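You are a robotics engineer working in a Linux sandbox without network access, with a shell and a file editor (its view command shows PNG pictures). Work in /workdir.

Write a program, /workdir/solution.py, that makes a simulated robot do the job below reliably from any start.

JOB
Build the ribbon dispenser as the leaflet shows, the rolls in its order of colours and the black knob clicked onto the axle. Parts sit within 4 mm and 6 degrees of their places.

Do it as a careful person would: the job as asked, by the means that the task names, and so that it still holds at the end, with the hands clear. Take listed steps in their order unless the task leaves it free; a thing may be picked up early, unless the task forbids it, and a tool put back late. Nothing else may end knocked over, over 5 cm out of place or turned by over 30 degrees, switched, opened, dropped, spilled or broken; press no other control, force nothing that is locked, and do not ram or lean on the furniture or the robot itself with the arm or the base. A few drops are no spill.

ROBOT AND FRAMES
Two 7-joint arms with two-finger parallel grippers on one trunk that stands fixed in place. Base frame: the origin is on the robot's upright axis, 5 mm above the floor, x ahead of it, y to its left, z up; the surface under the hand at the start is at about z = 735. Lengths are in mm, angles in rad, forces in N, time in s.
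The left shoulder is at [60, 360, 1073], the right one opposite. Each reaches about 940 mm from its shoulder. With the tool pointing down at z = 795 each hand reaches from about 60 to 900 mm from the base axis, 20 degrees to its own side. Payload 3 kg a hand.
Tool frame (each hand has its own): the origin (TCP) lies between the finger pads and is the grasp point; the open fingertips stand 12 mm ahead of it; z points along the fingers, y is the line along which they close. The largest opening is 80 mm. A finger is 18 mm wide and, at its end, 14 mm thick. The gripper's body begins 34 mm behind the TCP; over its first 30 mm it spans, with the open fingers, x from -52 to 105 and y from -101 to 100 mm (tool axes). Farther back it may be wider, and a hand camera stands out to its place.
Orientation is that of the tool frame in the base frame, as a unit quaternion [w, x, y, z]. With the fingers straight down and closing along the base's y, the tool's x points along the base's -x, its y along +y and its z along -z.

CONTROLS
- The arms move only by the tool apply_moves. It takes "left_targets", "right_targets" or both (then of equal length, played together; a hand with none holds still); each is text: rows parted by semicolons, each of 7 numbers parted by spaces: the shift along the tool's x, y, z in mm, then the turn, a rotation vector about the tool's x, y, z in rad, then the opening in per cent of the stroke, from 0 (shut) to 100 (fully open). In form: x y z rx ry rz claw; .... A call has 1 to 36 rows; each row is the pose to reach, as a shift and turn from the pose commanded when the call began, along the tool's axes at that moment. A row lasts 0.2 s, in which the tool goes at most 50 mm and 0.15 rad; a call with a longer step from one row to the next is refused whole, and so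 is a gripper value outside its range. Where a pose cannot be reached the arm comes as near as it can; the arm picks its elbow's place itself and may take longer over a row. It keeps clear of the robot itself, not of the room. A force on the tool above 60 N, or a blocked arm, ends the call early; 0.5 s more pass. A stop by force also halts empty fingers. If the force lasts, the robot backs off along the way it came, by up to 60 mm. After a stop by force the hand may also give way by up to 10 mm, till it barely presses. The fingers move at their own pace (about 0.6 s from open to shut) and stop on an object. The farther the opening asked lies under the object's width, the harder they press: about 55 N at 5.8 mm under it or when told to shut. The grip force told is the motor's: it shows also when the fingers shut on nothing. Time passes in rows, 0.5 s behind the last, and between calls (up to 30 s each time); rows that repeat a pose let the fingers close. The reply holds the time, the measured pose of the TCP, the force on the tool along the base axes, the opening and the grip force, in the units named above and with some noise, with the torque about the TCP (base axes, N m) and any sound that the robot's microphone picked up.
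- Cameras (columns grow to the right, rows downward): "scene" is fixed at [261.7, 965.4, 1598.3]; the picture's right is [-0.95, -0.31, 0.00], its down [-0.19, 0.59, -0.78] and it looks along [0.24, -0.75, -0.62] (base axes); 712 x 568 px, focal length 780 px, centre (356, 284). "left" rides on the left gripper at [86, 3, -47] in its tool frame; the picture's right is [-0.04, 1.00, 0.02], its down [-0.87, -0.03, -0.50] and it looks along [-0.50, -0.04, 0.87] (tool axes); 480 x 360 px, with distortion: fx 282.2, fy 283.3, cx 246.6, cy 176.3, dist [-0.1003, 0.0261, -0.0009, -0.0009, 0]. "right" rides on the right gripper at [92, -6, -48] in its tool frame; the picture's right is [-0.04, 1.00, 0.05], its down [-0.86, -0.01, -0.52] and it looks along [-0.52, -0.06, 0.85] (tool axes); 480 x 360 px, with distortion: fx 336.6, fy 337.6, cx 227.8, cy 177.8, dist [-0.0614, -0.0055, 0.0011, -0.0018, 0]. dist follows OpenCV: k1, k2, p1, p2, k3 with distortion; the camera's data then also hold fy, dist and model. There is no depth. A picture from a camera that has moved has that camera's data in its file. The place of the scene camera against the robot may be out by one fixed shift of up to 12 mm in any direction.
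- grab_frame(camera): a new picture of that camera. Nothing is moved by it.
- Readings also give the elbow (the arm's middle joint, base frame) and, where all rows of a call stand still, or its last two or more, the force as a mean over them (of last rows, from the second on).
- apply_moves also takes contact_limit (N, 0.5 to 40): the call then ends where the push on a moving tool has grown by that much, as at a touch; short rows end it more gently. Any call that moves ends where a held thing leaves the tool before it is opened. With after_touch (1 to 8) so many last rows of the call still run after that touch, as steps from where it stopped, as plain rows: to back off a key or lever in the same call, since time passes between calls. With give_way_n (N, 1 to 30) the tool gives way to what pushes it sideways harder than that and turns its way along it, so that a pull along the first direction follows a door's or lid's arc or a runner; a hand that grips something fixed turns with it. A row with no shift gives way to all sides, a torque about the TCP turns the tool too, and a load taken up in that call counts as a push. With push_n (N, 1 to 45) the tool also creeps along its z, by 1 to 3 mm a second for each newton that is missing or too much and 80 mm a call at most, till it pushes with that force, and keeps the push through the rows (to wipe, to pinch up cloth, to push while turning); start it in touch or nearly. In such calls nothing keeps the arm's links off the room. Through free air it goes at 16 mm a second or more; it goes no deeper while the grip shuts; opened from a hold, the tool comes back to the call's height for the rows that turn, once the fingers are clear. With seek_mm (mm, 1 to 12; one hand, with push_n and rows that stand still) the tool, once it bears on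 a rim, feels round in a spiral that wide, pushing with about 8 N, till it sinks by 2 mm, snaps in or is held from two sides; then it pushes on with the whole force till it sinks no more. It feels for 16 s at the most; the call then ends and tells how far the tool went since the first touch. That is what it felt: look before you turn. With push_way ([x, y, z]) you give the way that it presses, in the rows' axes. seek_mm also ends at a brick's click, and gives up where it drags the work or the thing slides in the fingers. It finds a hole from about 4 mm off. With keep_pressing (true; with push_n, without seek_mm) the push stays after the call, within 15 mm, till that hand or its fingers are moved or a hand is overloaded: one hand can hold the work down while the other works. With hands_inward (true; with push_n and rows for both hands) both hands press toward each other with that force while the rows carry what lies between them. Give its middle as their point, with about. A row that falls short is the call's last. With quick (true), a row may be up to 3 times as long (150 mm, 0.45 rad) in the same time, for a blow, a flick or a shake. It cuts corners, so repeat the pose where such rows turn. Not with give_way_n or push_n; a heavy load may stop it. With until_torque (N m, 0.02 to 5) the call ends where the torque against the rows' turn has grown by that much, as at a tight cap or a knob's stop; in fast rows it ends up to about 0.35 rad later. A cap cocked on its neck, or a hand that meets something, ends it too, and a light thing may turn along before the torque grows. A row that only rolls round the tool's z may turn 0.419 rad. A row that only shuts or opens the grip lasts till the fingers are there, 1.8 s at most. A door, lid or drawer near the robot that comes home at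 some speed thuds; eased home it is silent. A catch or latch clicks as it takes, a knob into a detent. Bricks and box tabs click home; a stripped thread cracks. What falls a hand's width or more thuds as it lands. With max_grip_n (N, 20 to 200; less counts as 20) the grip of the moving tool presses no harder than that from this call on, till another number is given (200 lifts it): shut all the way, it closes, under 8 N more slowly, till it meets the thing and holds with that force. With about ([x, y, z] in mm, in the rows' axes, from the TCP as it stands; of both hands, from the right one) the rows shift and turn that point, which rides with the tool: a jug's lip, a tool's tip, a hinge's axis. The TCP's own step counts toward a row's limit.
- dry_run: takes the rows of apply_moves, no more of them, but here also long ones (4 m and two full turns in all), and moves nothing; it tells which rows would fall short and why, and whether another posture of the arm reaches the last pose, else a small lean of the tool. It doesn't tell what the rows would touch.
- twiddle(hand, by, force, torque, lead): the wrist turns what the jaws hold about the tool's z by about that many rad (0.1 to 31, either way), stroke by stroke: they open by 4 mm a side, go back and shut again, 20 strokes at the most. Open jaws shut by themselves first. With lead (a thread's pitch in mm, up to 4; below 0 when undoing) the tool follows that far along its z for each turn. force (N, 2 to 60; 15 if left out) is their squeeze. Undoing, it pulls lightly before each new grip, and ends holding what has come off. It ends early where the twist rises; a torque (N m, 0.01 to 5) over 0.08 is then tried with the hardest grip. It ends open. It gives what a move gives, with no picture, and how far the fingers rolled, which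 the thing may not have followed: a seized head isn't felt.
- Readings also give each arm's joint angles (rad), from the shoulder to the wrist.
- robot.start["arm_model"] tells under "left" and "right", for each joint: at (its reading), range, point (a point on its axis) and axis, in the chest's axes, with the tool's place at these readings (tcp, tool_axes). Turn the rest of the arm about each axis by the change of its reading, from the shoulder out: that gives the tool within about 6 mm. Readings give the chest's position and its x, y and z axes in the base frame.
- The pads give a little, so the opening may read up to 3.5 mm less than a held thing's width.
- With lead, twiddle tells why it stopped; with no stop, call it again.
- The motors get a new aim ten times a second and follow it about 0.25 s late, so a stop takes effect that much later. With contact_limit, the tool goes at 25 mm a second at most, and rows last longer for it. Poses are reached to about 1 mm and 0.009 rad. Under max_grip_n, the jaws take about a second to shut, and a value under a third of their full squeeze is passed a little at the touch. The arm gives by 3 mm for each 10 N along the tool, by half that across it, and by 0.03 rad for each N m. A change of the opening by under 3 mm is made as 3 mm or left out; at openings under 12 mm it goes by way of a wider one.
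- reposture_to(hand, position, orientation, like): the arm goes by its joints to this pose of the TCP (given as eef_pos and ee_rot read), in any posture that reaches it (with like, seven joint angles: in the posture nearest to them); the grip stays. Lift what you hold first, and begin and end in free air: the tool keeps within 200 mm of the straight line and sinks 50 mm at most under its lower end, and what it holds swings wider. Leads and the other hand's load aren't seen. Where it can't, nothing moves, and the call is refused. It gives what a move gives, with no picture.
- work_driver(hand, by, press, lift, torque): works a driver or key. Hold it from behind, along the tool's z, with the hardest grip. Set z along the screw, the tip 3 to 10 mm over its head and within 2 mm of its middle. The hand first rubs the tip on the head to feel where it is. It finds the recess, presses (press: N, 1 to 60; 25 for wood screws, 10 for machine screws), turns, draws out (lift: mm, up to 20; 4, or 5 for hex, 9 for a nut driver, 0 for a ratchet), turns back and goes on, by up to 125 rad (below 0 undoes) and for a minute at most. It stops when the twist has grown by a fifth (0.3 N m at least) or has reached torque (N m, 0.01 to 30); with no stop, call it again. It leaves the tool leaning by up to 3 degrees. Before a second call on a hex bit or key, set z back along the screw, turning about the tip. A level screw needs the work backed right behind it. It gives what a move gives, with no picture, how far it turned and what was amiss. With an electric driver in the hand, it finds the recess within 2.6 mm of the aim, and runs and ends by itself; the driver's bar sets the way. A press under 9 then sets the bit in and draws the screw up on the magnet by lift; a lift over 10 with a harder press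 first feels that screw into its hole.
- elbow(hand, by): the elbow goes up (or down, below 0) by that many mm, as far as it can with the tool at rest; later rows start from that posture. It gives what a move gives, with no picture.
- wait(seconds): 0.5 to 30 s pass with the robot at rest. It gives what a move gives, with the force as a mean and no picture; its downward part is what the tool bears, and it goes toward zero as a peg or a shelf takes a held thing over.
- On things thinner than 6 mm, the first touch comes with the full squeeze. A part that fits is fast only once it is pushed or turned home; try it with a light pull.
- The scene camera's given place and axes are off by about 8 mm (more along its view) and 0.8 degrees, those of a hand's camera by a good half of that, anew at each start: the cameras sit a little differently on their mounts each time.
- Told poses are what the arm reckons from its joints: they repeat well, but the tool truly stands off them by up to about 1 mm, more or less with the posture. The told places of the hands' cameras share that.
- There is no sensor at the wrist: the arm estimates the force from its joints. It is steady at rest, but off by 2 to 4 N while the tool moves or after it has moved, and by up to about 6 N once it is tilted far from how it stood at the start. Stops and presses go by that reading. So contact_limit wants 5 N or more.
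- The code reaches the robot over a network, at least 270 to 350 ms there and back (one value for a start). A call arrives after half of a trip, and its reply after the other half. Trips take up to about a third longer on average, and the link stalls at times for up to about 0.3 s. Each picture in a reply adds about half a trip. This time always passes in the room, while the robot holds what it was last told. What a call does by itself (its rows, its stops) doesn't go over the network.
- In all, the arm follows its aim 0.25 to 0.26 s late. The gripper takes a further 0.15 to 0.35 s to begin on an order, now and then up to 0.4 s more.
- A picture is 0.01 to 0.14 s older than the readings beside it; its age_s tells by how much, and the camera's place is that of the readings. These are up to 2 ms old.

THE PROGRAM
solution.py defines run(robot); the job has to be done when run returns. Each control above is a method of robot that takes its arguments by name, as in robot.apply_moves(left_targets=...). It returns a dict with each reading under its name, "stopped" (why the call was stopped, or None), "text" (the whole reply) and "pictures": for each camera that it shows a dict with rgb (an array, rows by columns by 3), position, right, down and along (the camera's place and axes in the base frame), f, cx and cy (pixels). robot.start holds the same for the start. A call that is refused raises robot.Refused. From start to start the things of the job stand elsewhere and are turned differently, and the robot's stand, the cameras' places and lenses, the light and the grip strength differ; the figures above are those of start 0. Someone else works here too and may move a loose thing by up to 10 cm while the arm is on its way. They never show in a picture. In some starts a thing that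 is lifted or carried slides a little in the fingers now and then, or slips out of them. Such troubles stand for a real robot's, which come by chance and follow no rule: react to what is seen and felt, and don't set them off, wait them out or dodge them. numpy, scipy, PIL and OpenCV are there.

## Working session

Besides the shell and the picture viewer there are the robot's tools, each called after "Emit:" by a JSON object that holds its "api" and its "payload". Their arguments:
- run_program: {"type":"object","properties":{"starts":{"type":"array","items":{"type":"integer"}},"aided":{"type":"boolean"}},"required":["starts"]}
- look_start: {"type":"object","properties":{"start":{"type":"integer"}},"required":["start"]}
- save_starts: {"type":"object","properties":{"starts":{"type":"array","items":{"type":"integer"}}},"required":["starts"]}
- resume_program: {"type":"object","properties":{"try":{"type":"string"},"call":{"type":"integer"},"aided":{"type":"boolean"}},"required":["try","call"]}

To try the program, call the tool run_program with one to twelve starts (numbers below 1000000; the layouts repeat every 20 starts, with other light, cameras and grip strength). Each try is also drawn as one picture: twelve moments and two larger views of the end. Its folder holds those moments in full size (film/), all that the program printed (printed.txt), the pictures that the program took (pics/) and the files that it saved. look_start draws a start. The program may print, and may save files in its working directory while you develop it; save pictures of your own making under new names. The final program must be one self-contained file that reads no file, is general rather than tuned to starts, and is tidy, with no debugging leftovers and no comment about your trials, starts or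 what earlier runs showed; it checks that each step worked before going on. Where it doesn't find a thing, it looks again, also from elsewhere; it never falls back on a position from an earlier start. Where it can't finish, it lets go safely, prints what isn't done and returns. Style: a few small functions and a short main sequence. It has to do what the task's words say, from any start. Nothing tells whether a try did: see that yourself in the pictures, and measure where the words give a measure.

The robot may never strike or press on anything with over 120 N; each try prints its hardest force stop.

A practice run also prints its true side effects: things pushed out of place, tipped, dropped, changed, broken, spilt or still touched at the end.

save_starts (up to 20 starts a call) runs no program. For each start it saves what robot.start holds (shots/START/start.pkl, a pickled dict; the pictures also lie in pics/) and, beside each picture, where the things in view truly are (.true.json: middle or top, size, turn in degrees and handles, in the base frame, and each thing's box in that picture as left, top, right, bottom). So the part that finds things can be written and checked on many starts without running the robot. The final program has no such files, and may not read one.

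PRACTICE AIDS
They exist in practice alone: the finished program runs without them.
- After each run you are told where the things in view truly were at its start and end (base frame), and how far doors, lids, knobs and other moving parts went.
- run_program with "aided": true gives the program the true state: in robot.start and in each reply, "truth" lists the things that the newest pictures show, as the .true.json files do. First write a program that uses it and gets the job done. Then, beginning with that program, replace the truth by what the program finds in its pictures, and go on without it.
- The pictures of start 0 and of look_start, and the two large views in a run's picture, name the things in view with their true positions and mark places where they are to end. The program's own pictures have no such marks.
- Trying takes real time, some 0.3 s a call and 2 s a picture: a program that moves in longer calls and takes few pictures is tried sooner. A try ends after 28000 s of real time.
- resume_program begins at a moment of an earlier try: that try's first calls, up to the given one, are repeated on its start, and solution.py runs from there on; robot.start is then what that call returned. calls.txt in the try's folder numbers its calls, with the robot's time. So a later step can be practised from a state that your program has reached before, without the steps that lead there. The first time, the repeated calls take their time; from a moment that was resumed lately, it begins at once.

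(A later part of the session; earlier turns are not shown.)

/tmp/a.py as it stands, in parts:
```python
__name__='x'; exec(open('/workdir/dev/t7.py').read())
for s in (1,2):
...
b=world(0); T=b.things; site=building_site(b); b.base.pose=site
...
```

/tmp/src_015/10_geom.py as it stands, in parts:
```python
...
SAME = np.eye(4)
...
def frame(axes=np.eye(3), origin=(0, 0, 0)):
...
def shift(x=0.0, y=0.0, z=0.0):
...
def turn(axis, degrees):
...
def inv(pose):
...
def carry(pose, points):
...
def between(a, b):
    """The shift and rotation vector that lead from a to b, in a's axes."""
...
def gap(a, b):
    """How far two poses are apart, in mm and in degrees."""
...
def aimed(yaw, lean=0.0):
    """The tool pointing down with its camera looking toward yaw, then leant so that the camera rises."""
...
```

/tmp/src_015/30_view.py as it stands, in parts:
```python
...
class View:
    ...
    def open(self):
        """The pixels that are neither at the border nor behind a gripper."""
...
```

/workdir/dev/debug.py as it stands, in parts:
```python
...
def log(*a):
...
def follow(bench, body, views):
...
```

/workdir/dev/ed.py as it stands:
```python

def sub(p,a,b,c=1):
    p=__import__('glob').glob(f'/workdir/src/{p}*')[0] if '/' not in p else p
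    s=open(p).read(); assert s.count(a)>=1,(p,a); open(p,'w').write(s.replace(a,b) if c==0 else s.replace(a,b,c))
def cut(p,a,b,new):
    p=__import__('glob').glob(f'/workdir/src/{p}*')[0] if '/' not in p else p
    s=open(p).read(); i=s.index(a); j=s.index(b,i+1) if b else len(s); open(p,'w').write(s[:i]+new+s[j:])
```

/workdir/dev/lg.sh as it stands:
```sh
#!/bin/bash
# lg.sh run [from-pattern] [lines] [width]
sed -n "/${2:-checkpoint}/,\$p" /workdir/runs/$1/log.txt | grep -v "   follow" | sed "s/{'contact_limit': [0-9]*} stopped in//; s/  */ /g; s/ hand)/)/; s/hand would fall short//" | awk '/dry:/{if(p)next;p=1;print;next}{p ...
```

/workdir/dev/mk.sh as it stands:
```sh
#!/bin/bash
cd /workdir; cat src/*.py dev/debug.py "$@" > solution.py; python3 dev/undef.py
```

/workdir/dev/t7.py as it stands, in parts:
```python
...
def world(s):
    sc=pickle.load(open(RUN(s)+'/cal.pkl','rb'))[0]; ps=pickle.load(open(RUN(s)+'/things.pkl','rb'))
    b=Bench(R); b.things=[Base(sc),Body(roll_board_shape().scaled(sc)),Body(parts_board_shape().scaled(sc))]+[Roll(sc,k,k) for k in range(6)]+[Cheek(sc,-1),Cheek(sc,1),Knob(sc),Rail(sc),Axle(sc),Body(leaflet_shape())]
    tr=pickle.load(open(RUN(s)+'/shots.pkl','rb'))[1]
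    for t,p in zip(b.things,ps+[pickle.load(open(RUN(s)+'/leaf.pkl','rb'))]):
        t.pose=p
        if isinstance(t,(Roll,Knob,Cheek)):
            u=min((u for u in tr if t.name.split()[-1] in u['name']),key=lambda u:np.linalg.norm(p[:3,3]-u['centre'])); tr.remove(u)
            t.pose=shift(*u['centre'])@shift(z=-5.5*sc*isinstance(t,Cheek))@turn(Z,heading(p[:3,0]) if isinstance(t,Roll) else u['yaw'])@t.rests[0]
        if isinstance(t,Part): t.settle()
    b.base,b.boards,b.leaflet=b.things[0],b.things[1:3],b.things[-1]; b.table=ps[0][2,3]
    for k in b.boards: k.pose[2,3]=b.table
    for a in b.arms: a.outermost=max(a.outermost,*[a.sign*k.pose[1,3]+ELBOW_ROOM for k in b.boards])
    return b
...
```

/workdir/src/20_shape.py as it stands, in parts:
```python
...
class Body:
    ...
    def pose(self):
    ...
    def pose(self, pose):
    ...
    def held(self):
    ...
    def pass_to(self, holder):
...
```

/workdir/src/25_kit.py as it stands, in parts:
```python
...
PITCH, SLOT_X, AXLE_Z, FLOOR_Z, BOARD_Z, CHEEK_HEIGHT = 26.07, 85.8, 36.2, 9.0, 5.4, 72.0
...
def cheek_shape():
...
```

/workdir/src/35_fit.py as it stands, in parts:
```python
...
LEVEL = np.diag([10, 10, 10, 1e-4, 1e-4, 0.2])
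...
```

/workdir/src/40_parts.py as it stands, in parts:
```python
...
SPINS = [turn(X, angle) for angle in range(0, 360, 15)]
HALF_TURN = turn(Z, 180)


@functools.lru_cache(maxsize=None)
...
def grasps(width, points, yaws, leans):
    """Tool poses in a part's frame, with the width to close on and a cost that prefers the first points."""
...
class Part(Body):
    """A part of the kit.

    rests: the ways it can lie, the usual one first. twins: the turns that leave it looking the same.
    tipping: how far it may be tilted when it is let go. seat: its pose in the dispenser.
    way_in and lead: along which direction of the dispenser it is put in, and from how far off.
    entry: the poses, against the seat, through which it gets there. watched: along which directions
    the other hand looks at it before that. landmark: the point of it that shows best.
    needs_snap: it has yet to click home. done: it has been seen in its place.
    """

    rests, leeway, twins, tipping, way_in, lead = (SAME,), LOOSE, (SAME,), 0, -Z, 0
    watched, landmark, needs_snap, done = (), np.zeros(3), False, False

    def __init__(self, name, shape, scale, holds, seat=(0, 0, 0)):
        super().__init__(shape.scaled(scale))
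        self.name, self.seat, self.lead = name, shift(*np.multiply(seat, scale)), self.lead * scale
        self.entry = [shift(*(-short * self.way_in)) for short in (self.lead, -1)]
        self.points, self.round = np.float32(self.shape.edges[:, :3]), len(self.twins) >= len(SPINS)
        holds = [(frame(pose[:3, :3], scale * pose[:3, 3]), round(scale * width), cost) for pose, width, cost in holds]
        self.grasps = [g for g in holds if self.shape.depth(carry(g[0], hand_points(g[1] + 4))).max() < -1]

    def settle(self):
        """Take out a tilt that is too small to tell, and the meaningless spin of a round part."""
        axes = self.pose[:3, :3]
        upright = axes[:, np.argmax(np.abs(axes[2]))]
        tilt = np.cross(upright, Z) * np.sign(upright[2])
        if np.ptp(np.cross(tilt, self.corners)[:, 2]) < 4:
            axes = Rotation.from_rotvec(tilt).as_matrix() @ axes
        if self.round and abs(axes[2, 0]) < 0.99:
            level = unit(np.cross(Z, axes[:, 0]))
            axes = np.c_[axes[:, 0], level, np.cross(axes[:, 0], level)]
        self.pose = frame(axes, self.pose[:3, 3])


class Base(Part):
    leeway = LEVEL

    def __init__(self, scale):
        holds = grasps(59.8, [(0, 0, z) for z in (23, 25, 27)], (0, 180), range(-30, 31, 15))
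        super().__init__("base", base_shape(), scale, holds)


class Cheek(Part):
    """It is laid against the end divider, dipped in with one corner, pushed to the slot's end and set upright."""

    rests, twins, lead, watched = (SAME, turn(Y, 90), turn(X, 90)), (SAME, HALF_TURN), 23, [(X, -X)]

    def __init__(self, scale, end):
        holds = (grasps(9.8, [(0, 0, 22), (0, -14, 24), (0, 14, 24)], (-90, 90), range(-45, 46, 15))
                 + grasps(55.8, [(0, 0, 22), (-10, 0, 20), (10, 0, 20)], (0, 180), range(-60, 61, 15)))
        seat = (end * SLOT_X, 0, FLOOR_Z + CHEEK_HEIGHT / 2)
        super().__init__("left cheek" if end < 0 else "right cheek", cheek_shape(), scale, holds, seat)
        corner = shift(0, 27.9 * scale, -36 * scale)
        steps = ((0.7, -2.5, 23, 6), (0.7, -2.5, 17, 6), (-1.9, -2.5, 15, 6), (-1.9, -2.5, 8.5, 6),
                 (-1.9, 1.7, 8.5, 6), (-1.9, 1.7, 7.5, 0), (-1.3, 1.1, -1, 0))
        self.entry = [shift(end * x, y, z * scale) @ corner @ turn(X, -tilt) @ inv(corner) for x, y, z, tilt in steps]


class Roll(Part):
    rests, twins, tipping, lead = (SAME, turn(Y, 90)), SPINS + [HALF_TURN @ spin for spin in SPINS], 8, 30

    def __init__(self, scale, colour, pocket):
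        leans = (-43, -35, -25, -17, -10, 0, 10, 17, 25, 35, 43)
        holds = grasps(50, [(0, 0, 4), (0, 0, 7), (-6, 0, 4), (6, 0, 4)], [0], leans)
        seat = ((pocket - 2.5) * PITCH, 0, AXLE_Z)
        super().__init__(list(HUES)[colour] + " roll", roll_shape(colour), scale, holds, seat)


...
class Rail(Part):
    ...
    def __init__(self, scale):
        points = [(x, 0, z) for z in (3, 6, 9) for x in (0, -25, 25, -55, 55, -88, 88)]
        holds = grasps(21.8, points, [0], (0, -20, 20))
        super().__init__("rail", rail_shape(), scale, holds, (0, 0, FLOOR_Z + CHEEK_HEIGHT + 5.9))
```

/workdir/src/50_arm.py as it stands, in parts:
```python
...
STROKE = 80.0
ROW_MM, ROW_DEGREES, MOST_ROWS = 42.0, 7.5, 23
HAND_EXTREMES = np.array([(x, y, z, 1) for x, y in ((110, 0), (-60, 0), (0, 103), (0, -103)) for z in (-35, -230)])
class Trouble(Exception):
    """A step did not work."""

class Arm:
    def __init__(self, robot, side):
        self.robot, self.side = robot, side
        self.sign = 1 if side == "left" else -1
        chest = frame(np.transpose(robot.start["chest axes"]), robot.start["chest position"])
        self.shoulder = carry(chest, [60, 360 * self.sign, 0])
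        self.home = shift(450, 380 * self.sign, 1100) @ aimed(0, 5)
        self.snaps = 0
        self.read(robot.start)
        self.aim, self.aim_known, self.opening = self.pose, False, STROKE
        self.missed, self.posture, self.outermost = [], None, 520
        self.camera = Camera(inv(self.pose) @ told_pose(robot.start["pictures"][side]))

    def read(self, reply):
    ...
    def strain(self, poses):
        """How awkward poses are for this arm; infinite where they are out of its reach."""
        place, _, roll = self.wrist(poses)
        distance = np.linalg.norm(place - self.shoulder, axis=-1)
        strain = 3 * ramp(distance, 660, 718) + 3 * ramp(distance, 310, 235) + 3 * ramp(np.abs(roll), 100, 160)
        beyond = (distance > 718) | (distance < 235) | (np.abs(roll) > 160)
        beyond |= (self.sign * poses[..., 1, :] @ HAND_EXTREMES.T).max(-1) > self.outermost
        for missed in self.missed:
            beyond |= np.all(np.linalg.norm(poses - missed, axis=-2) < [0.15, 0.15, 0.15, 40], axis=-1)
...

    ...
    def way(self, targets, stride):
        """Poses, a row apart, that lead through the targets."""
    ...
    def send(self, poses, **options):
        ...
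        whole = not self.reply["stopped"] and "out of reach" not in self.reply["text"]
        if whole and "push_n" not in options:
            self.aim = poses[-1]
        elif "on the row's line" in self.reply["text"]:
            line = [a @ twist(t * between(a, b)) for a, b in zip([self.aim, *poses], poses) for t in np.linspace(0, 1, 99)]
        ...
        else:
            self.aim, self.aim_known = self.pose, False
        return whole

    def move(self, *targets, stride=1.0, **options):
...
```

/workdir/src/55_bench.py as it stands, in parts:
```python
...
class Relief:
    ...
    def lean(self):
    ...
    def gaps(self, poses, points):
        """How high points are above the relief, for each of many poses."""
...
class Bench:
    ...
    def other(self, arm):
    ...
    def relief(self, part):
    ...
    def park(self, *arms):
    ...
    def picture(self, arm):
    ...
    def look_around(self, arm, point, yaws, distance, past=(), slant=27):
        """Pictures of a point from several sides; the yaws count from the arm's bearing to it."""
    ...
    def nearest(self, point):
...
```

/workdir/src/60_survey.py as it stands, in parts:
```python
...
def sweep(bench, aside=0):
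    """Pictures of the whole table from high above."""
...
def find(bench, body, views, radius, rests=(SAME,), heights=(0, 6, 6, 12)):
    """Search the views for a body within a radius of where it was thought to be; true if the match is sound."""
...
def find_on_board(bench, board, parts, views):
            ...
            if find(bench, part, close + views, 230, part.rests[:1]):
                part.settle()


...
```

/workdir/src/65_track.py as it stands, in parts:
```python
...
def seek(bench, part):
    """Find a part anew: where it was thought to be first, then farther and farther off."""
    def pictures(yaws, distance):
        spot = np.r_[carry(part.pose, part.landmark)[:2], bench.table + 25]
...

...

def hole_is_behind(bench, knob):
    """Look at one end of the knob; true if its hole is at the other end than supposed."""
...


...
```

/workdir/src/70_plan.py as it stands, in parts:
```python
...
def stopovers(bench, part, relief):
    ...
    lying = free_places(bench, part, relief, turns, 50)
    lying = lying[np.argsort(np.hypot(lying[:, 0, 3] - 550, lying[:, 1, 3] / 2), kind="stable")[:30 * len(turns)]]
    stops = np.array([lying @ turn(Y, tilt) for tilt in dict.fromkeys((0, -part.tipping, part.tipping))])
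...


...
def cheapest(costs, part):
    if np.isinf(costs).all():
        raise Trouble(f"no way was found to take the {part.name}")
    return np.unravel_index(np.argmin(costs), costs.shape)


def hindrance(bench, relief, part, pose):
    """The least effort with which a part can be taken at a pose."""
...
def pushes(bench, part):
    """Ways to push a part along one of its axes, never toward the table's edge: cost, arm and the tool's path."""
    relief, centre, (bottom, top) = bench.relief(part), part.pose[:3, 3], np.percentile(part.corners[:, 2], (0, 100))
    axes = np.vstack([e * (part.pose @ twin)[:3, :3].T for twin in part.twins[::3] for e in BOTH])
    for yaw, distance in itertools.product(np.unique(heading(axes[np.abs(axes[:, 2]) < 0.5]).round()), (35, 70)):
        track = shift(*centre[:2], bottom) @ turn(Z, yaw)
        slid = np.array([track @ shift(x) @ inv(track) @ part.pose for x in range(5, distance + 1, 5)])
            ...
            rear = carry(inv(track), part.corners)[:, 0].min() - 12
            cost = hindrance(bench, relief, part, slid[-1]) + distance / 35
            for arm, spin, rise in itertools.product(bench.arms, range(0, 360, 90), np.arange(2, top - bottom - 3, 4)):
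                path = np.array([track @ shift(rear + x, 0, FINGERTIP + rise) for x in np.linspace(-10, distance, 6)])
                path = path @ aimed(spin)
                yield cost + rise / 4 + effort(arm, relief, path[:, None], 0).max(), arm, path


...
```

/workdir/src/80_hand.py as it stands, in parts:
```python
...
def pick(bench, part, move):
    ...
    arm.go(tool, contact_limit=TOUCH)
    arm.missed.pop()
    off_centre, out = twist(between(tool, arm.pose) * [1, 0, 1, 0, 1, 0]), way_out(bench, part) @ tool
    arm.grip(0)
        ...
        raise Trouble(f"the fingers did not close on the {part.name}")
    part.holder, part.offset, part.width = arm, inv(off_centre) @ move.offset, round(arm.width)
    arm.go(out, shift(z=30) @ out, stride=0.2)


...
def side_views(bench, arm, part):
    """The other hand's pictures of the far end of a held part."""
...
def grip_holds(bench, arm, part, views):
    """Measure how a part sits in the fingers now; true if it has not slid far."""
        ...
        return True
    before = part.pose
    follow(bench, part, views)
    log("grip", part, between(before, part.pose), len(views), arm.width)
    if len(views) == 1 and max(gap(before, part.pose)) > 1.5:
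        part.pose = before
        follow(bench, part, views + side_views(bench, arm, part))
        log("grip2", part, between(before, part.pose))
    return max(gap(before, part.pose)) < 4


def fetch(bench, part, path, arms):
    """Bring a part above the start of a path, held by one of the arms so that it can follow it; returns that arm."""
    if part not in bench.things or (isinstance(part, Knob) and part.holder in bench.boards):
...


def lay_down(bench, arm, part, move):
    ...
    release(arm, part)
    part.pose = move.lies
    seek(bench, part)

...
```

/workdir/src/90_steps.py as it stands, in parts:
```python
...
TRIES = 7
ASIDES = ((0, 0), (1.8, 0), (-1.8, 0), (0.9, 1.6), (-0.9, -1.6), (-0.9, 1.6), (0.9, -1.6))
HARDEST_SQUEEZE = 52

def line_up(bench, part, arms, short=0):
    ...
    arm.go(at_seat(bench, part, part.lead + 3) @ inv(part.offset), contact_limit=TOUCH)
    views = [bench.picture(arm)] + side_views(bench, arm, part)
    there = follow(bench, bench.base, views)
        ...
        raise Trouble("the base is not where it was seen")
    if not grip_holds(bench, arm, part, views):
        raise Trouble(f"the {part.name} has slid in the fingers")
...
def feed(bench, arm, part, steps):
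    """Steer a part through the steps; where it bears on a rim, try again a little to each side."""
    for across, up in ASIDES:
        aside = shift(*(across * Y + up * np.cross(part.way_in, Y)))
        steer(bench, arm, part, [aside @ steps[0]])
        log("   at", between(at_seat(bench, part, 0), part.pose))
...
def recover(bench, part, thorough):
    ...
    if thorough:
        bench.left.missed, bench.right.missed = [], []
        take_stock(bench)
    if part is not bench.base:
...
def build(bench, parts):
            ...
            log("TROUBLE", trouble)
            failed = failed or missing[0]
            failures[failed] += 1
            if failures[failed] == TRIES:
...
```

```bash
cd /workdir && cp -r src /tmp/src_018 && cat > /tmp/e.py <<'E'
exec(open('/workdir/dev/ed.py').read())
# arm
sub('50','ROW_MM, ROW_DEGREES','HOME_X, HOME_Y = 415, 395\nROW_MM, ROW_DEGREES')
sub('50','shift(450, 380 * self.sign, 1100)','shift(HOME_X, HOME_Y * self.sign, 1100)')
sub('50','''        beyond |= (self.sign * poses[..., 1, :] @ HAND_EXTREMES.T).max(-1) > self.outermost
''','''        ahead, outward = poses[..., 0, :] @ HAND_EXTREMES.T, self.sign * poses[..., 1, :] @ HAND_EXTREMES.T
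        at_other_home = (ahead < HOME_X + 115) & (-outward > HOME_Y - 150)
        beyond |= (at_other_home | (outward > self.outermost)).any(-1)
''')
cut('50','''        elif "on the row's line"''','        else:\n            self.aim, self.aim_known = self.pose','')
sub('50','if whole and "push_n" not in options:','if whole:')
# parts
sub('40','''    entry: the poses, against the seat, through which it gets there. watched: along which directions
    the other hand looks at it before that. landmark: the point of it that shows best.
''','''    entry: the poses, against the seat, through which it gets there. asides: how these are varied if it does not.
    watched: along which directions the other hand looks at it when it is held. snug: it has little play in its seat.
    landmark: the point of it that shows best. stays: where it has been put down on its way.
''')
sub('40','''    watched, landmark, needs_snap, done = (), np.zeros(3), False, False
''','''    watched, snug, landmark, stays, needs_snap, done = [(X, -X)], True, np.zeros(3), (), False, False
''')
sub('40','''        self.points, self.round =''','''        self.asides = [SAME] + [shift(*carry(turn(self.way_in, angle), 1.8 * Y)) for angle in (0, 180, 60, 240, 120, 300)]
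        self.points, self.round =''')
cut('40','    def settle(self):','        axes = self.pose','''    def settle(self, relief):
        """Take out a tilt that is too small to tell, the meaningless spin of a round part, and any sinking in."""
''')
sub('40','''        self.pose = frame(axes, self.pose[:3, 3])
''','''        pose = frame(axes, self.pose[:3, 3])
        self.pose = shift(z=np.clip(-relief.lean.gaps(pose[None], self.points).min(), 0, 2)) @ pose
''')
sub('40','''    leeway = LEVEL

    def __init__(self, scale):
        holds = grasps(59.8, [(0, 0, z) for z in (23, 25, 27)]''','''    leeway, watched = LEVEL, [(Y, -Y)]

    def __init__(self, scale):
        holds = grasps(59.8, [(0, 0, z) for z in (24.5, 26, 28)]''')
cut('40','''    """It is laid against''','class Roll','''    """It is laid askew against the end divider, dipped in with one corner, pushed to the slot's end, set upright."""

    rests, twins, lead = (SAME, turn(Y, 90), turn(X, 90)), (SAME, HALF_TURN), 23

    def __init__(self, scale, end):
        holds = (grasps(9.8, [(0, 0, 22), (0, -14, 24), (0, 14, 24), (0, -20, 28), (0, 20, 28)], (-90, 90), LEANS)
                 + grasps(55.8, [(0, 0, 22), (-11.5, 0, 20), (11.5, 0, 20)], (0, 180), LEANS))
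        seat = (end * SLOT_X, 0, FLOOR_Z + CHEEK_HEIGHT / 2)
        super().__init__("left cheek" if end < 0 else "right cheek", cheek_shape(), scale, holds, seat)
        corner = shift(0, 27.9 * scale, -36 * scale)
        steps = ((0.7, -2.5, 23, 6, 0.75), (0.7, -2.5, 17, 6, 0.75), (-1.7, -2.5, 14.5, 6, 0.75), (-1.7, -2.5, 8.5, 6, 0.75),
                 (-1.3, 1.6, 8.5, 6, -0.2), (-1.3, 1.6, 7.5, 0, -0.2), (-1.1, 1, -1, 0, -0.2))
        self.entry = [shift(end * x, y, z * scale) @ turn(Z, -end * skew) @ corner @ turn(X, -tilt) @ inv(corner)
                      for x, y, z, tilt, skew in steps]
        self.asides = [turn(Z, end * skew) for skew in (0, -0.4, 0.4, -0.8, 0.8)]


''')
sub('40','HALF_TURN = turn(Z, 180)\n','HALF_TURN = turn(Z, 180)\nLEANS = (-90, -60, -45, -30, -15, 0, 15, 30, 45, 60, 90)\n')
sub('40','''SPINS], 8, 30
''','''SPINS], 8, 30
    snug = False
''')
sub('40','leans = (-43, -35, -25, -17, -10, 0, 10, 17, 25, 35, 43)','leans = (-90, -65, -43, -35, -25, -17, -10, 0, 10, 17, 25, 35, 43, 65, 90)')
sub('40','for z in (3, 6, 9) for x in (0, -25','for z in (3, 6, 9, 11.5, 13.5) for x in (0, -25')
sub('60','part.settle()','part.settle(bench.relief(part))')
cut('65','    def pictures(yaws, distance):','def hole_is_behind','''    def pictures(distance):
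        spot = np.r_[carry(part.pose, 0.4 * part.landmark)[:2], bench.table + 25]
        return bench.look_around(bench.nearest(spot), spot, (-75, 0, 75), distance)

    part.pass_to(None)
    for radius in (0, 150, 300, 600):
        if radius:
            views = sweep(bench, radius / 8) if radius > 200 else pictures(290)
        if not radius or find(bench, part, views, radius, part.rests):
            if find(bench, part, pictures(180), 25, part.rests):
                if isinstance(part, Knob) and hole_is_behind(bench, part):
                    part.pose = part.pose @ HALF_TURN
                return part.settle(bench.relief(part))
    raise Trouble(f"the {part.name} was not found")


''')
sub('70','''    lying = lying[np.argsort''','''    for stay in part.stays:
        lying = lying[np.linalg.norm(lying[:, :3, 3] - stay, axis=1) > 40]
    lying = lying[np.argsort''')
sub('70','cost = hindrance(bench, relief, part, slid[-1]) + distance / 35','cost = min(hindrance(bench, relief, part, slid[-1]), 60) + distance / 35')
cut('80','    before = part.pose\n    follow(bench, part, views)','def fetch','''    before = part.pose
    in_doubt = not follow(bench, part, views) or max(gap(before, part.pose)) > 1.5
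    log("grip", part, between(before, part.pose), len(views), arm.width)
    if in_doubt and len(views) == 1:
        part.pose = before
        follow(bench, part, views + side_views(bench, arm, part))
        bench.park(bench.other(arm))
        log("grip2", part, between(before, part.pose))
    return max(gap(before, part.pose)) < 4


''')
sub('80','''    part.pose = move.lies
''','''    part.pose, part.stays = move.lies, (*part.stays, move.lies[:3, 3])
''')
sub('90','ASIDES = ((0, 0), (1.8, 0), (-1.8, 0), (0.9, 1.6), (-0.9, -1.6), (-0.9, 1.6), (0.9, -1.6))\n','')
sub('90','''    for across, up in ASIDES:
        aside = shift(*(across * Y + up * np.cross(part.way_in, Y)))
''','''    for aside in part.asides:
''')
sub('90','views = [bench.picture(arm)] + side_views(bench, arm, part)','views = [bench.picture(arm)] + (side_views(bench, arm, part) if part.snug else [])')
sub('90','    if not grip_holds(bench, arm, part, views):','    if part.snug and not grip_holds(bench, arm, part, views):')
sub('50','''class Arm:''','''class NoWay(Trouble):
    """No move was found for a step."""


class Arm:''')
sub('70','raise Trouble(f"no way was found','raise NoWay(f"no way was found')
sub('90','''        bench.left.missed, bench.right.missed = [], []
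        take_stock''','''        take_stock''')
sub('90','''            failed = failed or missing[0]
''','''            if isinstance(trouble, NoWay):
                bench.left.missed, bench.right.missed = [], []
            failed = failed or missing[0]
''')
sub('/workdir/dev/t7.py','''        if isinstance(t,Part): t.settle()
''','')
sub('/workdir/dev/t7.py','''    for a in b.arms: a.outermost''','''    for t in b.things:
        if isinstance(t,Part): t.settle(b.relief(t))
    for a in b.arms: a.outermost''')
E
python3 /tmp/e.py && dev/mk.sh && cat dev/par.sh && time python3 /tmp/a.py
```

```text
1900 lines
#!/bin/bash
# par.sh script paths... : run in two halves
s=$1; shift; a=("$@"); n=$(( (${#a[@]}+1)/2 ))
python3 $s "${a[@]:0:n}" > /workdir/dev/o1.txt 2>&1 & python3 $s "${a[@]:n}" > /workdir/dev/o2.txt 2>&1; wait; cat /workdir/dev/o1.txt /workdir/dev/o2.txt
[[   0.42    0.83   -0.36  570.51]
 [  -0.91    0.39   -0.17 -438.47]
 [  -0.      0.39    0.92  746.14]
 [   0.      0.      0.      1.  ]] 32.89858795840371
34.31323960693343 r(y-245 l-0 d512 r88) [ 619.6  -543.75  758.7 ] [ 585.79 -471.25  758.7 ]
34.31323960693343 r(y-65 l-0 d512 r-92) [ 619.6  -543.75  758.7 ] [ 585.79 -471.25  758.7 ]
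34.31323960693343 r(y25 l-0 d512 r-2) [ 619.6  -543.75  758.7 ] [ 585.79 -471.25  758.7 ]
1.166743278503418
[[   0.39   -0.92   -0.    587.84]
 [   0.92    0.39    0.   -151.83]
 [   0.     -0.      1.    754.78]
 [   0.      0.      0.      1.  ]] inf
21.1276662484601 r(y-23 l-0 d417 r-80) [ 541.88 -260.12  763.14] [ 559.46 -218.7   763.14]
21.142062539690393 r(y-203 l-0 d417 r100) [ 541.88 -260.12  763.14] [ 559.46 -218.7   763.14]
22.1276662484601 r(y-23 l-0 d416 r-80) [ 541.88 -260.12  767.14] [ 559.46 -218.7   767.14]
0.787639856338501
left cheek w52 r(y20 l-0 d692 r-48)>r(y-210 l-0 d535 r62) w52 r(y-210 l45 d527 r29)>r(y30 l-45 d417 r-72) w9 l(y-60 l-0 d502 r23)>l(y-15 l-0 d567 r59) 15s
left cheek w9 r(y-250 l0 d672 r43)>r(y-270 l0 d495 r9) w9 l(y-90 l45 d638 r7)>l(y-15 l-45 d482 r86) 8s
red roll w46 r(y-235 l47 d674 r27)>r(y30 l-35 d433 r-63) w46 l(y-150 l-0 d507 r-67)>l(y-105 l-0 d575 r-30) 8s
knob w20 r(y35 l-25 d609 r-27)>r(y0 l48 d647 r-79) w20 l(y0 l-0 d439 r82)>l(y-105 l-0 d567 r-33) 4s
rail!!! 1s
real	0m45.660s
user	0m44.861s
sys	0m0.772s
```

```bash
cd /workdir && cat > /tmp/e.py <<'E'
exec(open('/workdir/dev/ed.py').read())
sub('70','''    """Ways to push a part along one of its axes, never toward the table's edge: cost, arm and the tool's path."""
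''','''    """Ways to push a part along one of its axes, never toward the table's edge: cost, arm and the tool's path.

    Where sliding would not free it, a push high up on a broad side is preferred, which lays it on another face.
    """
''')
sub('70','cost = min(hindrance(bench, relief, part, slid[-1]), 60) + distance / 35','then = hindrance(bench, relief, part, slid[-1])')
sub('70','''                path = path @ aimed(spin)
                yield cost + rise / 4 + effort''','''                path, cost = path @ aimed(spin), min(then + rise / 4, 200 - rear - rise) + distance / 35
                yield cost + effort''')
sub('80','''    arm.missed.pop()
''','')
sub('80','''    part.holder, part.offset, part.width = arm,''','''    arm.missed.pop()
    part.holder, part.offset, part.width = arm,''')
E
python3 /tmp/e.py && dev/mk.sh && (nohup dev/par.sh dev/t7.py $(seq 0 19) > /tmp/t7.txt 2>&1 &)
```

```text
1903 lines
```

Emit:
{"api": "run_program", "payload": {"starts": [1,2,5,8,9,19], "aided": true}}

```text
start 1: the program ran to its end; ended at 1364 s after 698 calls; force stops 0; side effects: none; picture: runs/019_start1/film.png
truly, at the start (base frame, mm): ribbon dispenser base middle [622.0, -62.0, 745.0], turned -94.0 degrees; ribbon roll middle [572.0, 289.0, 762.0], turned -6.0 degrees; ribbon roll middle [673.0, 205.0, 762.0], turned -6.0 degrees; ribbon roll middle [678.0, 254.0, 762.0], turned -6.0 degrees; ribbon roll middle [568.0, 240.0, 762.0], turned -6.0 degrees; ribbon roll middle [668.0, 156.0, 762.0], turned -6.0 degrees; ribbon roll middle [563.0, 191.0, 762.0], turned -6.0 degrees; wooden cheek middle [713.0, -307.0, 776.0], turned 116.0 degrees; wooden cheek middle [749.0, -354.0, 776.0], turned 116.0 degrees; steel axle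 middle [639.0, -359.0, 748.0], turned -176.0 degrees; wooden rail middle [570.0, -438.0, 747.0], turned 115.0 degrees; black end knob middle [584.0, -241.0, 739.0], turned -9.0 degrees; parts board middle [618.0, 223.0, 743.0], turned -96.0 degrees; parts board middle [665.0, -363.0, 741.0], turned -64.0 degrees; yellow t-shirt middle [813.0, 553.0, 763.0], its own corners (two of the hem, then the upper outer ends) [[891.0, 563.0, 733.0], [820.0, 550.0, 732.0], [756.0, 647.0, 732.0], [873.0, 480.0, 732.0]], the middle of its top edge [727.0, 569.0, 736.0], 20% lying open
truly, at the end (base frame, mm): ribbon dispenser base middle [608.0, -42.0, 745.0], turned -90.0 degrees; ribbon roll middle [615.0, 19.0, 766.0], turned 0.0 degrees; ribbon roll middle [615.0, -5.0, 766.0], turned 0.0 degrees; ribbon roll middle [615.0, -30.0, 766.0], turned 0.0 degrees; ribbon roll middle [615.0, -55.0, 766.0], turned 0.0 degrees; ribbon roll middle [615.0, -79.0, 766.0], turned 0.0 degrees; ribbon roll middle [615.0, -103.0, 766.0], turned 0.0 degrees; wooden cheek middle [615.0, 39.0, 780.0], turned -90.0 degrees; wooden cheek middle [615.0, -123.0, 780.0], turned 90.0 degrees; steel axle middle [520.0, -199.0, 735.0], turned 90.0 degrees; wooden rail middle [570.0, -438.0, 747.0], turned 115.0 degrees; black end knob middle [584.0, -241.0, 739.0], turned -9.0 degrees; folded blue t-shirt middle [547.0, 653.0, 762.0], turned -84.0 degrees; parts board middle [665.0, -363.0, 741.0], turned -64.0 degrees
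Not finished, as the axle was not found. Not in place: axle, knob, rail.

start 2: the program ran to its end; ended at 1317 s after 624 calls; force stops 0; side effects: none; picture: runs/019_start2/film.png
truly, at the start (base frame, mm): ribbon dispenser base middle [712.0, 165.0, 763.0], turned 166.0 degrees; ribbon roll middle [738.0, 462.0, 781.0], turned 10.0 degrees; ribbon roll middle [750.0, 413.0, 781.0], turned -151.0 degrees; ribbon roll middle [637.0, 413.0, 781.0], turned 10.0 degrees; ribbon roll middle [648.0, 364.0, 781.0], turned 16.0 degrees; ribbon roll middle [625.0, 461.0, 781.0], turned -170.0 degrees; ribbon roll middle [761.0, 365.0, 781.0], turned -103.0 degrees; wooden cheek middle [813.0, -214.0, 795.0], turned 66.0 degrees; wooden cheek middle [782.0, -284.0, 795.0], turned 66.0 degrees; steel axle middle [699.0, -220.0, 767.0], turned 156.0 degrees; wooden rail middle [588.0, -152.0, 755.0], turned 67.0 degrees; black end knob middle [806.0, -173.0, 763.0], turned -153.0 degrees; parts board middle [691.0, 412.0, 761.0], turned -77.0 degrees; parts board middle [719.0, -225.0, 759.0], turned -114.0 degrees
truly, at the end (base frame, mm): ribbon dispenser base middle [576.0, 94.0, 763.0], turned -90.0 degrees; ribbon roll middle [584.0, 155.0, 784.0], turned 0.0 degrees; ribbon roll middle [584.0, 130.0, 784.0], turned 180.0 degrees; ribbon roll middle [584.0, 106.0, 784.0], turned 0.0 degrees; ribbon roll middle [584.0, 81.0, 784.0], turned 0.0 degrees; ribbon roll middle [584.0, 57.0, 784.0], turned 0.0 degrees; ribbon roll middle [583.0, 31.0, 784.0], turned 180.0 degrees; wooden cheek middle [583.0, 176.0, 798.0], turned 90.0 degrees; wooden cheek middle [584.0, 12.0, 798.0], turned 90.0 degrees; steel axle middle [584.0, 92.0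, 783.0], turned 180.0 degrees; wooden rail middle [584.0, 93.0, 833.0], turned 90.0 degrees; black end knob middle [584.0, 190.0, 783.0], turned 180.0 degrees; parts board middle [692.0, 413.0, 761.0], turned -77.0 degrees
The ribbon dispenser is built.

start 5: the program ran to its end; ended at 1173 s after 565 calls; force stops 0; side effects: none; picture: runs/019_start5/film.png
truly, at the start (base frame, mm): ribbon dispenser base middle [599.0, 157.0, 753.0], turned -142.0 degrees; ribbon roll middle [650.0, 361.0, 770.0], turned 7.0 degrees; ribbon roll middle [532.0, 420.0, 770.0], turned 7.0 degrees; ribbon roll middle [538.0, 371.0, 770.0], turned 7.0 degrees; ribbon roll middle [637.0, 459.0, 770.0], turned 7.0 degrees; ribbon roll middle [525.0, 470.0, 770.0], turned 7.0 degrees; ribbon roll middle [644.0, 410.0, 770.0], turned 7.0 degrees; wooden cheek middle [704.0, -226.0, 784.0], turned 85.0 degrees; wooden cheek middle [723.0, -279.0, 784.0], turned 92.0 degrees; steel axle middle [615.0, -251.0, 755.0], turned -136.0 degrees; wooden rail middle [508.0, -119.0, 752.0], turned 83.0 degrees; black end knob middle [711.0, -177.0, 753.0], turned 59.0 degrees; parts board middle [585.0, 415.0, 751.0], turned -83.0 degrees
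truly, at the end (base frame, mm): ribbon dispenser base middle [614.0, 13.0, 753.0], turned -89.0 degrees; ribbon roll middle [621.0, 76.0, 774.0], turned -179.0 degrees; ribbon roll middle [621.0, 51.0, 774.0], turned 1.0 degrees; ribbon roll middle [622.0, 25.0, 774.0], turned 1.0 degrees; ribbon roll middle [622.0, 1.0, 774.0], turned -179.0 degrees; ribbon roll middle [623.0, -24.0, 774.0], turned 1.0 degrees; ribbon roll middle [623.0, -49.0, 774.0], turned 1.0 degrees; wooden cheek middle [620.0, 95.0, 788.0], turned -89.0 degrees; wooden cheek middle [624.0, -68.0, 788.0], turned 91.0 degrees; steel axle middle [622.0, 12.0, 773.0], turned -179.0 degrees; wooden rail middle [623.0, 13.0, 823.0], turned 91.0 degrees; black end knob middle [620.0, 110.0, 773.0], turned 1.0 degrees; parts board middle [583.0, 415.0, 751.0], turned -82.0 degrees; parts board middle [641.0, -252.0, 748.0], turned -88.0 degrees
The ribbon dispenser is built.

start 8: the program ran to its end; ended at 1207 s after 570 calls; force stops 0; side effects: none; picture: runs/019_start8/film.png
truly, at the start (base frame, mm): ribbon dispenser base middle [658.0, 66.0, 762.0], turned -150.0 degrees; ribbon roll middle [694.0, 290.0, 779.0], turned -35.0 degrees; ribbon roll middle [600.0, 385.0, 779.0], turned -16.0 degrees; ribbon roll middle [684.0, 241.0, 779.0], turned 109.0 degrees; ribbon roll middle [590.0, 336.0, 779.0], turned -16.0 degrees; ribbon roll middle [581.0, 287.0, 779.0], turned -18.0 degrees; ribbon roll middle [704.0, 339.0, 779.0], turned 171.0 degrees; wooden cheek middle [750.0, -119.0, 793.0], turned 103.0 degrees; wooden cheek middle [775.0, -170.0, 793.0], turned 107.0 degrees; steel axle middle [681.0, -188.0, 760.0], turned 39.0 degrees; wooden rail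 middle [547.0, -265.0, 760.0], turned 91.0 degrees; black end knob middle [625.0, -223.0, 761.0], turned 167.0 degrees; parts board middle [640.0, 314.0, 760.0], turned -101.0 degrees; parts board middle [681.0, -184.0, 757.0], turned -77.0 degrees
truly, at the end (base frame, mm): ribbon dispenser base middle [534.0, 65.0, 762.0], turned -105.0 degrees; ribbon roll middle [558.0, 123.0, 783.0], turned -15.0 degrees; ribbon roll middle [551.0, 99.0, 783.0], turned -15.0 degrees; ribbon roll middle [545.0, 74.0, 782.0], turned -15.0 degrees; ribbon roll middle [539.0, 51.0, 783.0], turned -15.0 degrees; ribbon roll middle [532.0, 26.0, 783.0], turned -15.0 degrees; ribbon roll middle [526.0, 3.0, 783.0], turned -15.0 degrees; wooden cheek middle [521.0, -16.0, 797.0], turned 75.0 degrees; wooden cheek middle [563.0, 143.0, 797.0], turned 75.0 degrees; steel axle middle [542.0, 62.0, 782.0], turned 165.0 degrees; wooden rail middle [543.0, 63.0, 832.0], turned 75.0 degrees; parts board middle [644.0, 313.0, 760.0], turned -101.0 degrees
The ribbon dispenser is built.

start 9: the program ran to its end; ended at 1165 s after 555 calls; force stops 0; side effects: none; picture: runs/019_start9/film.png
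truly, at the start (base frame, mm): ribbon dispenser base middle [727.0, -8.0, 746.0], turned 129.0 degrees; ribbon roll middle [626.0, 275.0, 764.0], turned -1.0 degrees; ribbon roll middle [627.0, 327.0, 764.0], turned -1.0 degrees; ribbon roll middle [624.0, 223.0, 764.0], turned -1.0 degrees; ribbon roll middle [742.0, 298.0, 764.0], turned -1.0 degrees; ribbon roll middle [740.0, 246.0, 764.0], turned -1.0 degrees; ribbon roll middle [739.0, 194.0, 764.0], turned -1.0 degrees; wooden cheek middle [784.0, -239.0, 779.0], turned 77.0 degrees; wooden cheek middle [765.0, -317.0, 779.0], turned 77.0 degrees; steel axle middle [667.0, -246.0, 750.0], turned -23.0 degrees; wooden rail middle [542.0, -284.0, 747.0], turned -73.0 degrees; black end knob middle [701.0, -374.0, 746.0], turned -96.0 degrees; parts board middle [689.0, -268.0, 741.0], turned -103.0 degrees; parts board middle [681.0, 260.0, 744.0], turned -91.0 degrees
truly, at the end (base frame, mm): ribbon dispenser base middle [559.0, 7.0, 746.0], turned -120.0 degrees; ribbon roll middle [598.0, 59.0, 768.0], turned -30.0 degrees; ribbon roll middle [586.0, 38.0, 768.0], turned -30.0 degrees; ribbon roll middle [573.0, 15.0, 768.0], turned -30.0 degrees; ribbon roll middle [559.0, -9.0, 768.0], turned -30.0 degrees; ribbon roll middle [546.0, -31.0, 768.0], turned -30.0 degrees; ribbon roll middle [533.0, -53.0, 768.0], turned -30.0 degrees; wooden cheek middle [524.0, -71.0, 783.0], turned 60.0 degrees; wooden cheek middle [609.0, 78.0, 783.0], turned -120.0 degrees; steel axle middle [566.0, 2.0, 767.0], turned 150.0 degrees; wooden rail middle [566.0, 4.0, 820.0], turned -120.0 degrees; black end knob middle [617.0, 90.0, 767.0], turned 150.0 degrees
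The ribbon dispenser is built.

start 19: the program ran to its end; ended at 2211 s after 1035 calls; force stops 0; side effects: none; picture: runs/019_start19/film.png
truly, at the start (base frame, mm): ribbon dispenser base middle [756.0, 185.0, 760.0], turned -131.0 degrees; ribbon roll middle [796.0, 427.0, 777.0], turned -18.0 degrees; ribbon roll middle [686.0, 498.0, 777.0], turned -5.0 degrees; ribbon roll middle [798.0, 378.0, 777.0], turned -83.0 degrees; ribbon roll middle [687.0, 449.0, 777.0], turned 75.0 degrees; ribbon roll middle [795.0, 476.0, 777.0], turned 67.0 degrees; ribbon roll middle [688.0, 400.0, 777.0], turned 1.0 degrees; wooden cheek middle [892.0, -114.0, 791.0], turned 100.0 degrees; wooden cheek middle [899.0, -166.0, 791.0], turned 106.0 degrees; steel axle middle [789.0, -155.0, 762.0], turned -21.0 degrees; wooden rail middle [712.0, -177.0, 763.0], turned -113.0 degrees; black end knob middle [934.0, -210.0, 759.0], turned 44.0 degrees; parts board middle [814.0, -161.0, 755.0], turned -74.0 degrees
truly, at the end (base frame, mm): ribbon dispenser base middle [665.0, 52.0, 760.0], turned -100.0 degrees; ribbon roll middle [683.0, 111.0, 781.0], turned -10.0 degrees; ribbon roll middle [678.0, 87.0, 781.0], turned -10.0 degrees; ribbon roll middle [674.0, 63.0, 781.0], turned -10.0 degrees; ribbon roll middle [670.0, 38.0, 781.0], turned 170.0 degrees; ribbon roll middle [666.0, 15.0, 780.0], turned 170.0 degrees; ribbon roll middle [661.0, -9.0, 781.0], turned -10.0 degrees; wooden cheek middle [686.0, 131.0, 794.0], turned 80.0 degrees; wooden cheek middle [658.0, -28.0, 794.0], turned 80.0 degrees; steel axle middle [672.0, 50.0, 780.0], turned 170.0 degrees; wooden rail middle [713.0, -177.0, 763.0], turned -113.0 degrees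; black end knob middle [934.0, -210.0, 759.0], turned 44.0 degrees
Not finished, as the knob was not found. Not in place: knob, rail.
```

```bash
cd /workdir; cat > dev/tr.sh <<'E'
#!/bin/bash
for d in /workdir/runs/$1_start*; do echo "== $(basename $d) $(grep -c '\] in ' $d/log.txt) feeds; snap $(grep 'heard: snap' $d/log.txt | sed 's/.*snap *//' | cut -c1-22| tr '\n' ' ') $(grep felt $d/log.txt | cut -d' ' -f3-)"; grep -E "TROUBLE|CRASH|leant|thud|nudge|left the tool|passed its" $d/log.txt | cut -c1-${2:-150}; done
E
chmod +x dev/tr.sh; dev/tr.sh 019; dev/lg.sh 019_start1 "plan axle" 22 200; echo; dev/lg.sh 019_start19 "check axle" 25 240; grep '!!' /tmp/t7.txt
```

```text
== 019_start1 9 feeds; snap  felt 0.53
[442 910s] TROUBLE the axle was not found
[518 1046s] TROUBLE the axle was not found
[618 1216s] TROUBLE the axle was not found
[694 1350s] TROUBLE the axle was not found
== 019_start19 17 feeds; snap  felt 0.59
[159 359s]    move: {} the right forearm leant on something, up to 38 N | stops so far: 1 | stopped in row 16 (right hand): the arm was blocked; =meas
[267 579s] TROUBLE the green roll did not go in
[637 1379s] TROUBLE the knob was not found
[760 1642s] TROUBLE the knob was not found
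[906 1936s] TROUBLE the knob was not found
[1029 2196s] TROUBLE the knob was not found
== 019_start2 12 feeds; snap l[-0.2  28.8   0.8   0  felt 0.12
[443 952s] TROUBLE the right arm did not get to its aim
[539 1146s]    move: {} the right forearm leant on something, up to 35 N | stops so far: 1 | stopped in row 18 (right hand): the arm was blocked (fore
[548 1166s] TROUBLE no way was found to take the rail
[571 1203s] nudge rail s0.99 e[ 0.8 -0.1 -0.2] [ 542.81 -260.39  763.2 ] [ 574.07 -186.75  763.2 ]
== 019_start5 12 feeds; snap | stops so far: 2 l[-1  felt 0.16
[379 804s]    move: {} the right forearm leant on something, up to 38 N | stops so far: 1 | stopped in row 16 (right hand): the arm was blocked; =meas
[471 1002s]    move: {} the right forearm leant on something, up to 67 N | stops so far: 2 | stopped in row 13 (right hand): the arm was blocked (fore
[472 1004s]    move: {'hand': 'right', 'position': [415.0, -395.0, 1100.0], 'orientation': [-0.04361938736533588, 0.0, 0.9990482215818577, 0.0], 'like
== 019_start8 12 feeds; snap l[ 4.4  35.4   0.    0  felt 0.88
== 019_start9 12 feeds; snap l[ 9.5  19.2   0.7   0  felt 0.08
[366 778s] plan axle w8 r(639,-371,750 y90 l0 d505 r46)>r(511,-200,745 y-0 l-0 d409 r-65) via
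[369 784s] pick axle s0.85 e[ 0.6 -0.9 -1.1] (0.47 0.60)
[376 798s] grip axle s1.03 e[ 0. 0. -0.7] [-0.1 -0.1 0. -0. 0. -0.3] 1 6.10
[388 818s] find axle s0.87 e[ 0.8 -0.4 -0.2] False 25 0.00 [ 520.8 -199.4 734.8] [-1. 0. 0.]
[397 835s] find axle s0.92 e[ 1.2 -0. -1.3] False 150 0.00 [ 521.2 -199. 733.7] [-1. 0. 0.]
[420 872s] find axle s1.04 e[ 0.7 -0.7 -1.1] False 300 0.00 [ 520.7 -199.7 733.9] [-1. 0.01 0.01]
[442 910s] find axle s1.00 e[ 0.5 -0.2 0.1] False 600 0.00 [ 520.5 -199.2 735.1] [-1. 0. 0.01]
[442 910s] TROUBLE the axle was not found
[455 936s] find base s0.90 e[ 0.3 -0.4 1. ] True 25 0.32 [615.9 -42.4 732. ] [ 0. -1. 0.]
[464 953s] find axle s0.87 e[ 0.9 -0.4 -0.1] False 25 0.00 [ 520.9 -199.4 734.9] [-1. 0. 0.]
[473 969s] find axle s0.92 e[ 1.4 -0.2 -1.4] False 150 0.00 [ 521.4 -199.2 733.6] [-1. 0. 0.]
[496 1008s] find axle s1.02 e[ 0.5 -0.2 -0.1] False 300 0.00 [ 520.5 -199.2 734.9] [-1. 0. 0.01]
[518 1046s] find axle s1.02 e[ 0.4 -0.2 0.3] False 600 0.00 [ 520.4 -199.2 735.3] [-1. 0. 0.01]
[518 1046s] TROUBLE the axle was not found
[531 1072s] find base s0.90 e[ 0.3 -0.4 1. ] True 25 0.32 [615.9 -42.3 732. ] [ 0. -1. 0.]
[564 1124s] find axle s0.87 e[ 1. -0.3 -0.1] False 25 0.00 [ 521. -199.3 734.9] [-1. 0. 0.]
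[573 1140s] find axle s0.92 e[ 1.4 -0.1 -1.1] False 150 0.00 [ 521.4 -199.1 733.9] [-1. 0. 0.]
[596 1178s] find axle s1.04 e[ 0.5 -0.3 -0.1] False 300 0.00 [ 520.5 -199.3 734.9] [-1. 0. 0.01]
[618 1216s] find axle s1.01 e[ 0.4 -0.1 0.4] False 600 0.00 [ 520.4 -199.1 735.4] [-1. 0. 0.01]
[618 1216s] TROUBLE the axle was not found
[631 1243s] find base s0.87 e[ 0.4 -0.4 1. ] True 25 0.32 [615.9 -42.4 731.9] [ 0. -1. -0.]
[640 1260s] find axle s0.88 e[ 0.8 -0.3 -0.1] False 25 0.00 [ 520.8 -199.3 734.9] [-1. 0. 0.]

[529 1151s] check axle s0.43 e[-0.3 -0.4 0.4] 0.92 [ 0.1 -0. -0.2 0. 0.4 -0.1] [0.95, 0.93, 0.65, 0.41, 0.48, 0.35]
[532 1160s] checkpoint
[544 1184s] find knob s0.34 e[-1.4 -5.5 7.8] False 25 0.19 [ 932.6 -215.5 766.8] [0.03 0.01 1. ]
[554 1202s] find knob s0.94 e[ 0.1 -1. 1.3] True 150 0.62 [ 934.1 -211. 760.3] [-0.04 -0.02 -1. ]
[565 1227s] find knob s0.72 e[-0.3 -2.1 1.7] False 25 0.07 [ 933.7 -212.1 760.7] [-0.03 -0.29 -0.96]
[589 1268s] find knob s0.93 e[ 1.3 -1.6 1.5] True 300 0.54 [ 935.3 -211.6 760.5] [ 0.01 -0.04 -1. ]
[601 1303s] find knob s0.96 e[-0.2 -1.4 1.4] False 25 0.06 [ 933.8 -211.4 760.4] [-0.04 -0.02 -1. ]
[625 1346s] find knob s0.93 e[ 0.4 -1.2 2. ] True 600 0.52 [ 934.4 -211.2 761. ] [ 0.05 -0. -1. ]
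[637 1379s] find knob s0.31 e[ 0.3 -6.4 6.8] False 25 0.20 [ 934.3 -216.4 765.8] [0.05 0.08 1. ]
[637 1379s] TROUBLE the knob was not found
[653 1409s] find base s0.88 e[-0.6 -0.1 0.4] True 25 0.28 [671.9 50.6 746.3] [-0.18 -0.98 -0. ]
[667 1444s] find knob s0.43 e[ 0.9 -5.9 5.6] False 25 0.18 [ 934.9 -215.9 764.6] [ 0.99 -0.06 0.14]
[677 1461s] find knob s0.95 e[ 0.4 -0.9 0.6] True 150 0.61 [ 934.4 -210.9 759.6] [-0.01 0.02 -1. ]
[688 1487s] find knob s0.70 e[-0.3 -2.2 1.8] False 25 0.07 [ 933.7 -212.2 760.8] [-0.05 -0.32 -0.95]
[712 1531s] find knob s0.93 e[ 1.1 -1.4 1.7] True 300 0.54 [ 935.1 -211.4 760.7] [ 0.01 -0.04 -1. ]
[724 1566s] find knob s0.65 e[-0.4 -1.6 2.3] False 25 0.07 [ 933.6 -211.6 761.3] [-0.07 -0.27 -0.96]
[748 1608s] find knob s0.94 e[ 0.6 -1.1 1.7] True 600 0.54 [ 934.6 -211.1 760.7] [ 0.03 -0.03 -1. ]
[760 1642s] find knob s0.38 e[ 0.2 -5.9 3.1] False 25 0.18 [ 934.2 -215.9 762.1] [ 0.98 -0.12 0.16]
[760 1642s] TROUBLE the knob was not found
[776 1673s] find base s0.89 e[-0.6 0. 0.1] True 25 0.28 [671.8 50.7 746.1] [-0.18 -0.98 0. ]
[812 1736s] find knob s0.35 e[ 0.4 -6.6 6.8] False 25 0.18 [ 934.4 -216.6 765.8] [0.07 0.09 0.99]
[822 1753s] find knob s0.92 e[ 0.6 -1. 0.9] True 150 0.61 [ 934.6 -211. 759.9] [-0.02 -0.01 -1. ]
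[833 1779s] find knob s0.37 e[-0.8 -5.8 7.6] False 25 0.18 [ 933.2 -215.8 766.6] [0. 0.02 1. ]
[858 1825s] find knob s0.94 e[ 1.4 -1.5 1.4] True 300 0.53 [ 935.4 -211.5 760.4] [ 0.06 -0.03 -1. ]
[870 1861s] find knob s0.37 e[ 0.6 -6. 3.5] False 25 0.19 [ 934.6 -216. 762.5] [-0.02 0.04 1. ]
   rail !!!!!! 2s
   axle !!!!!! 1s
```

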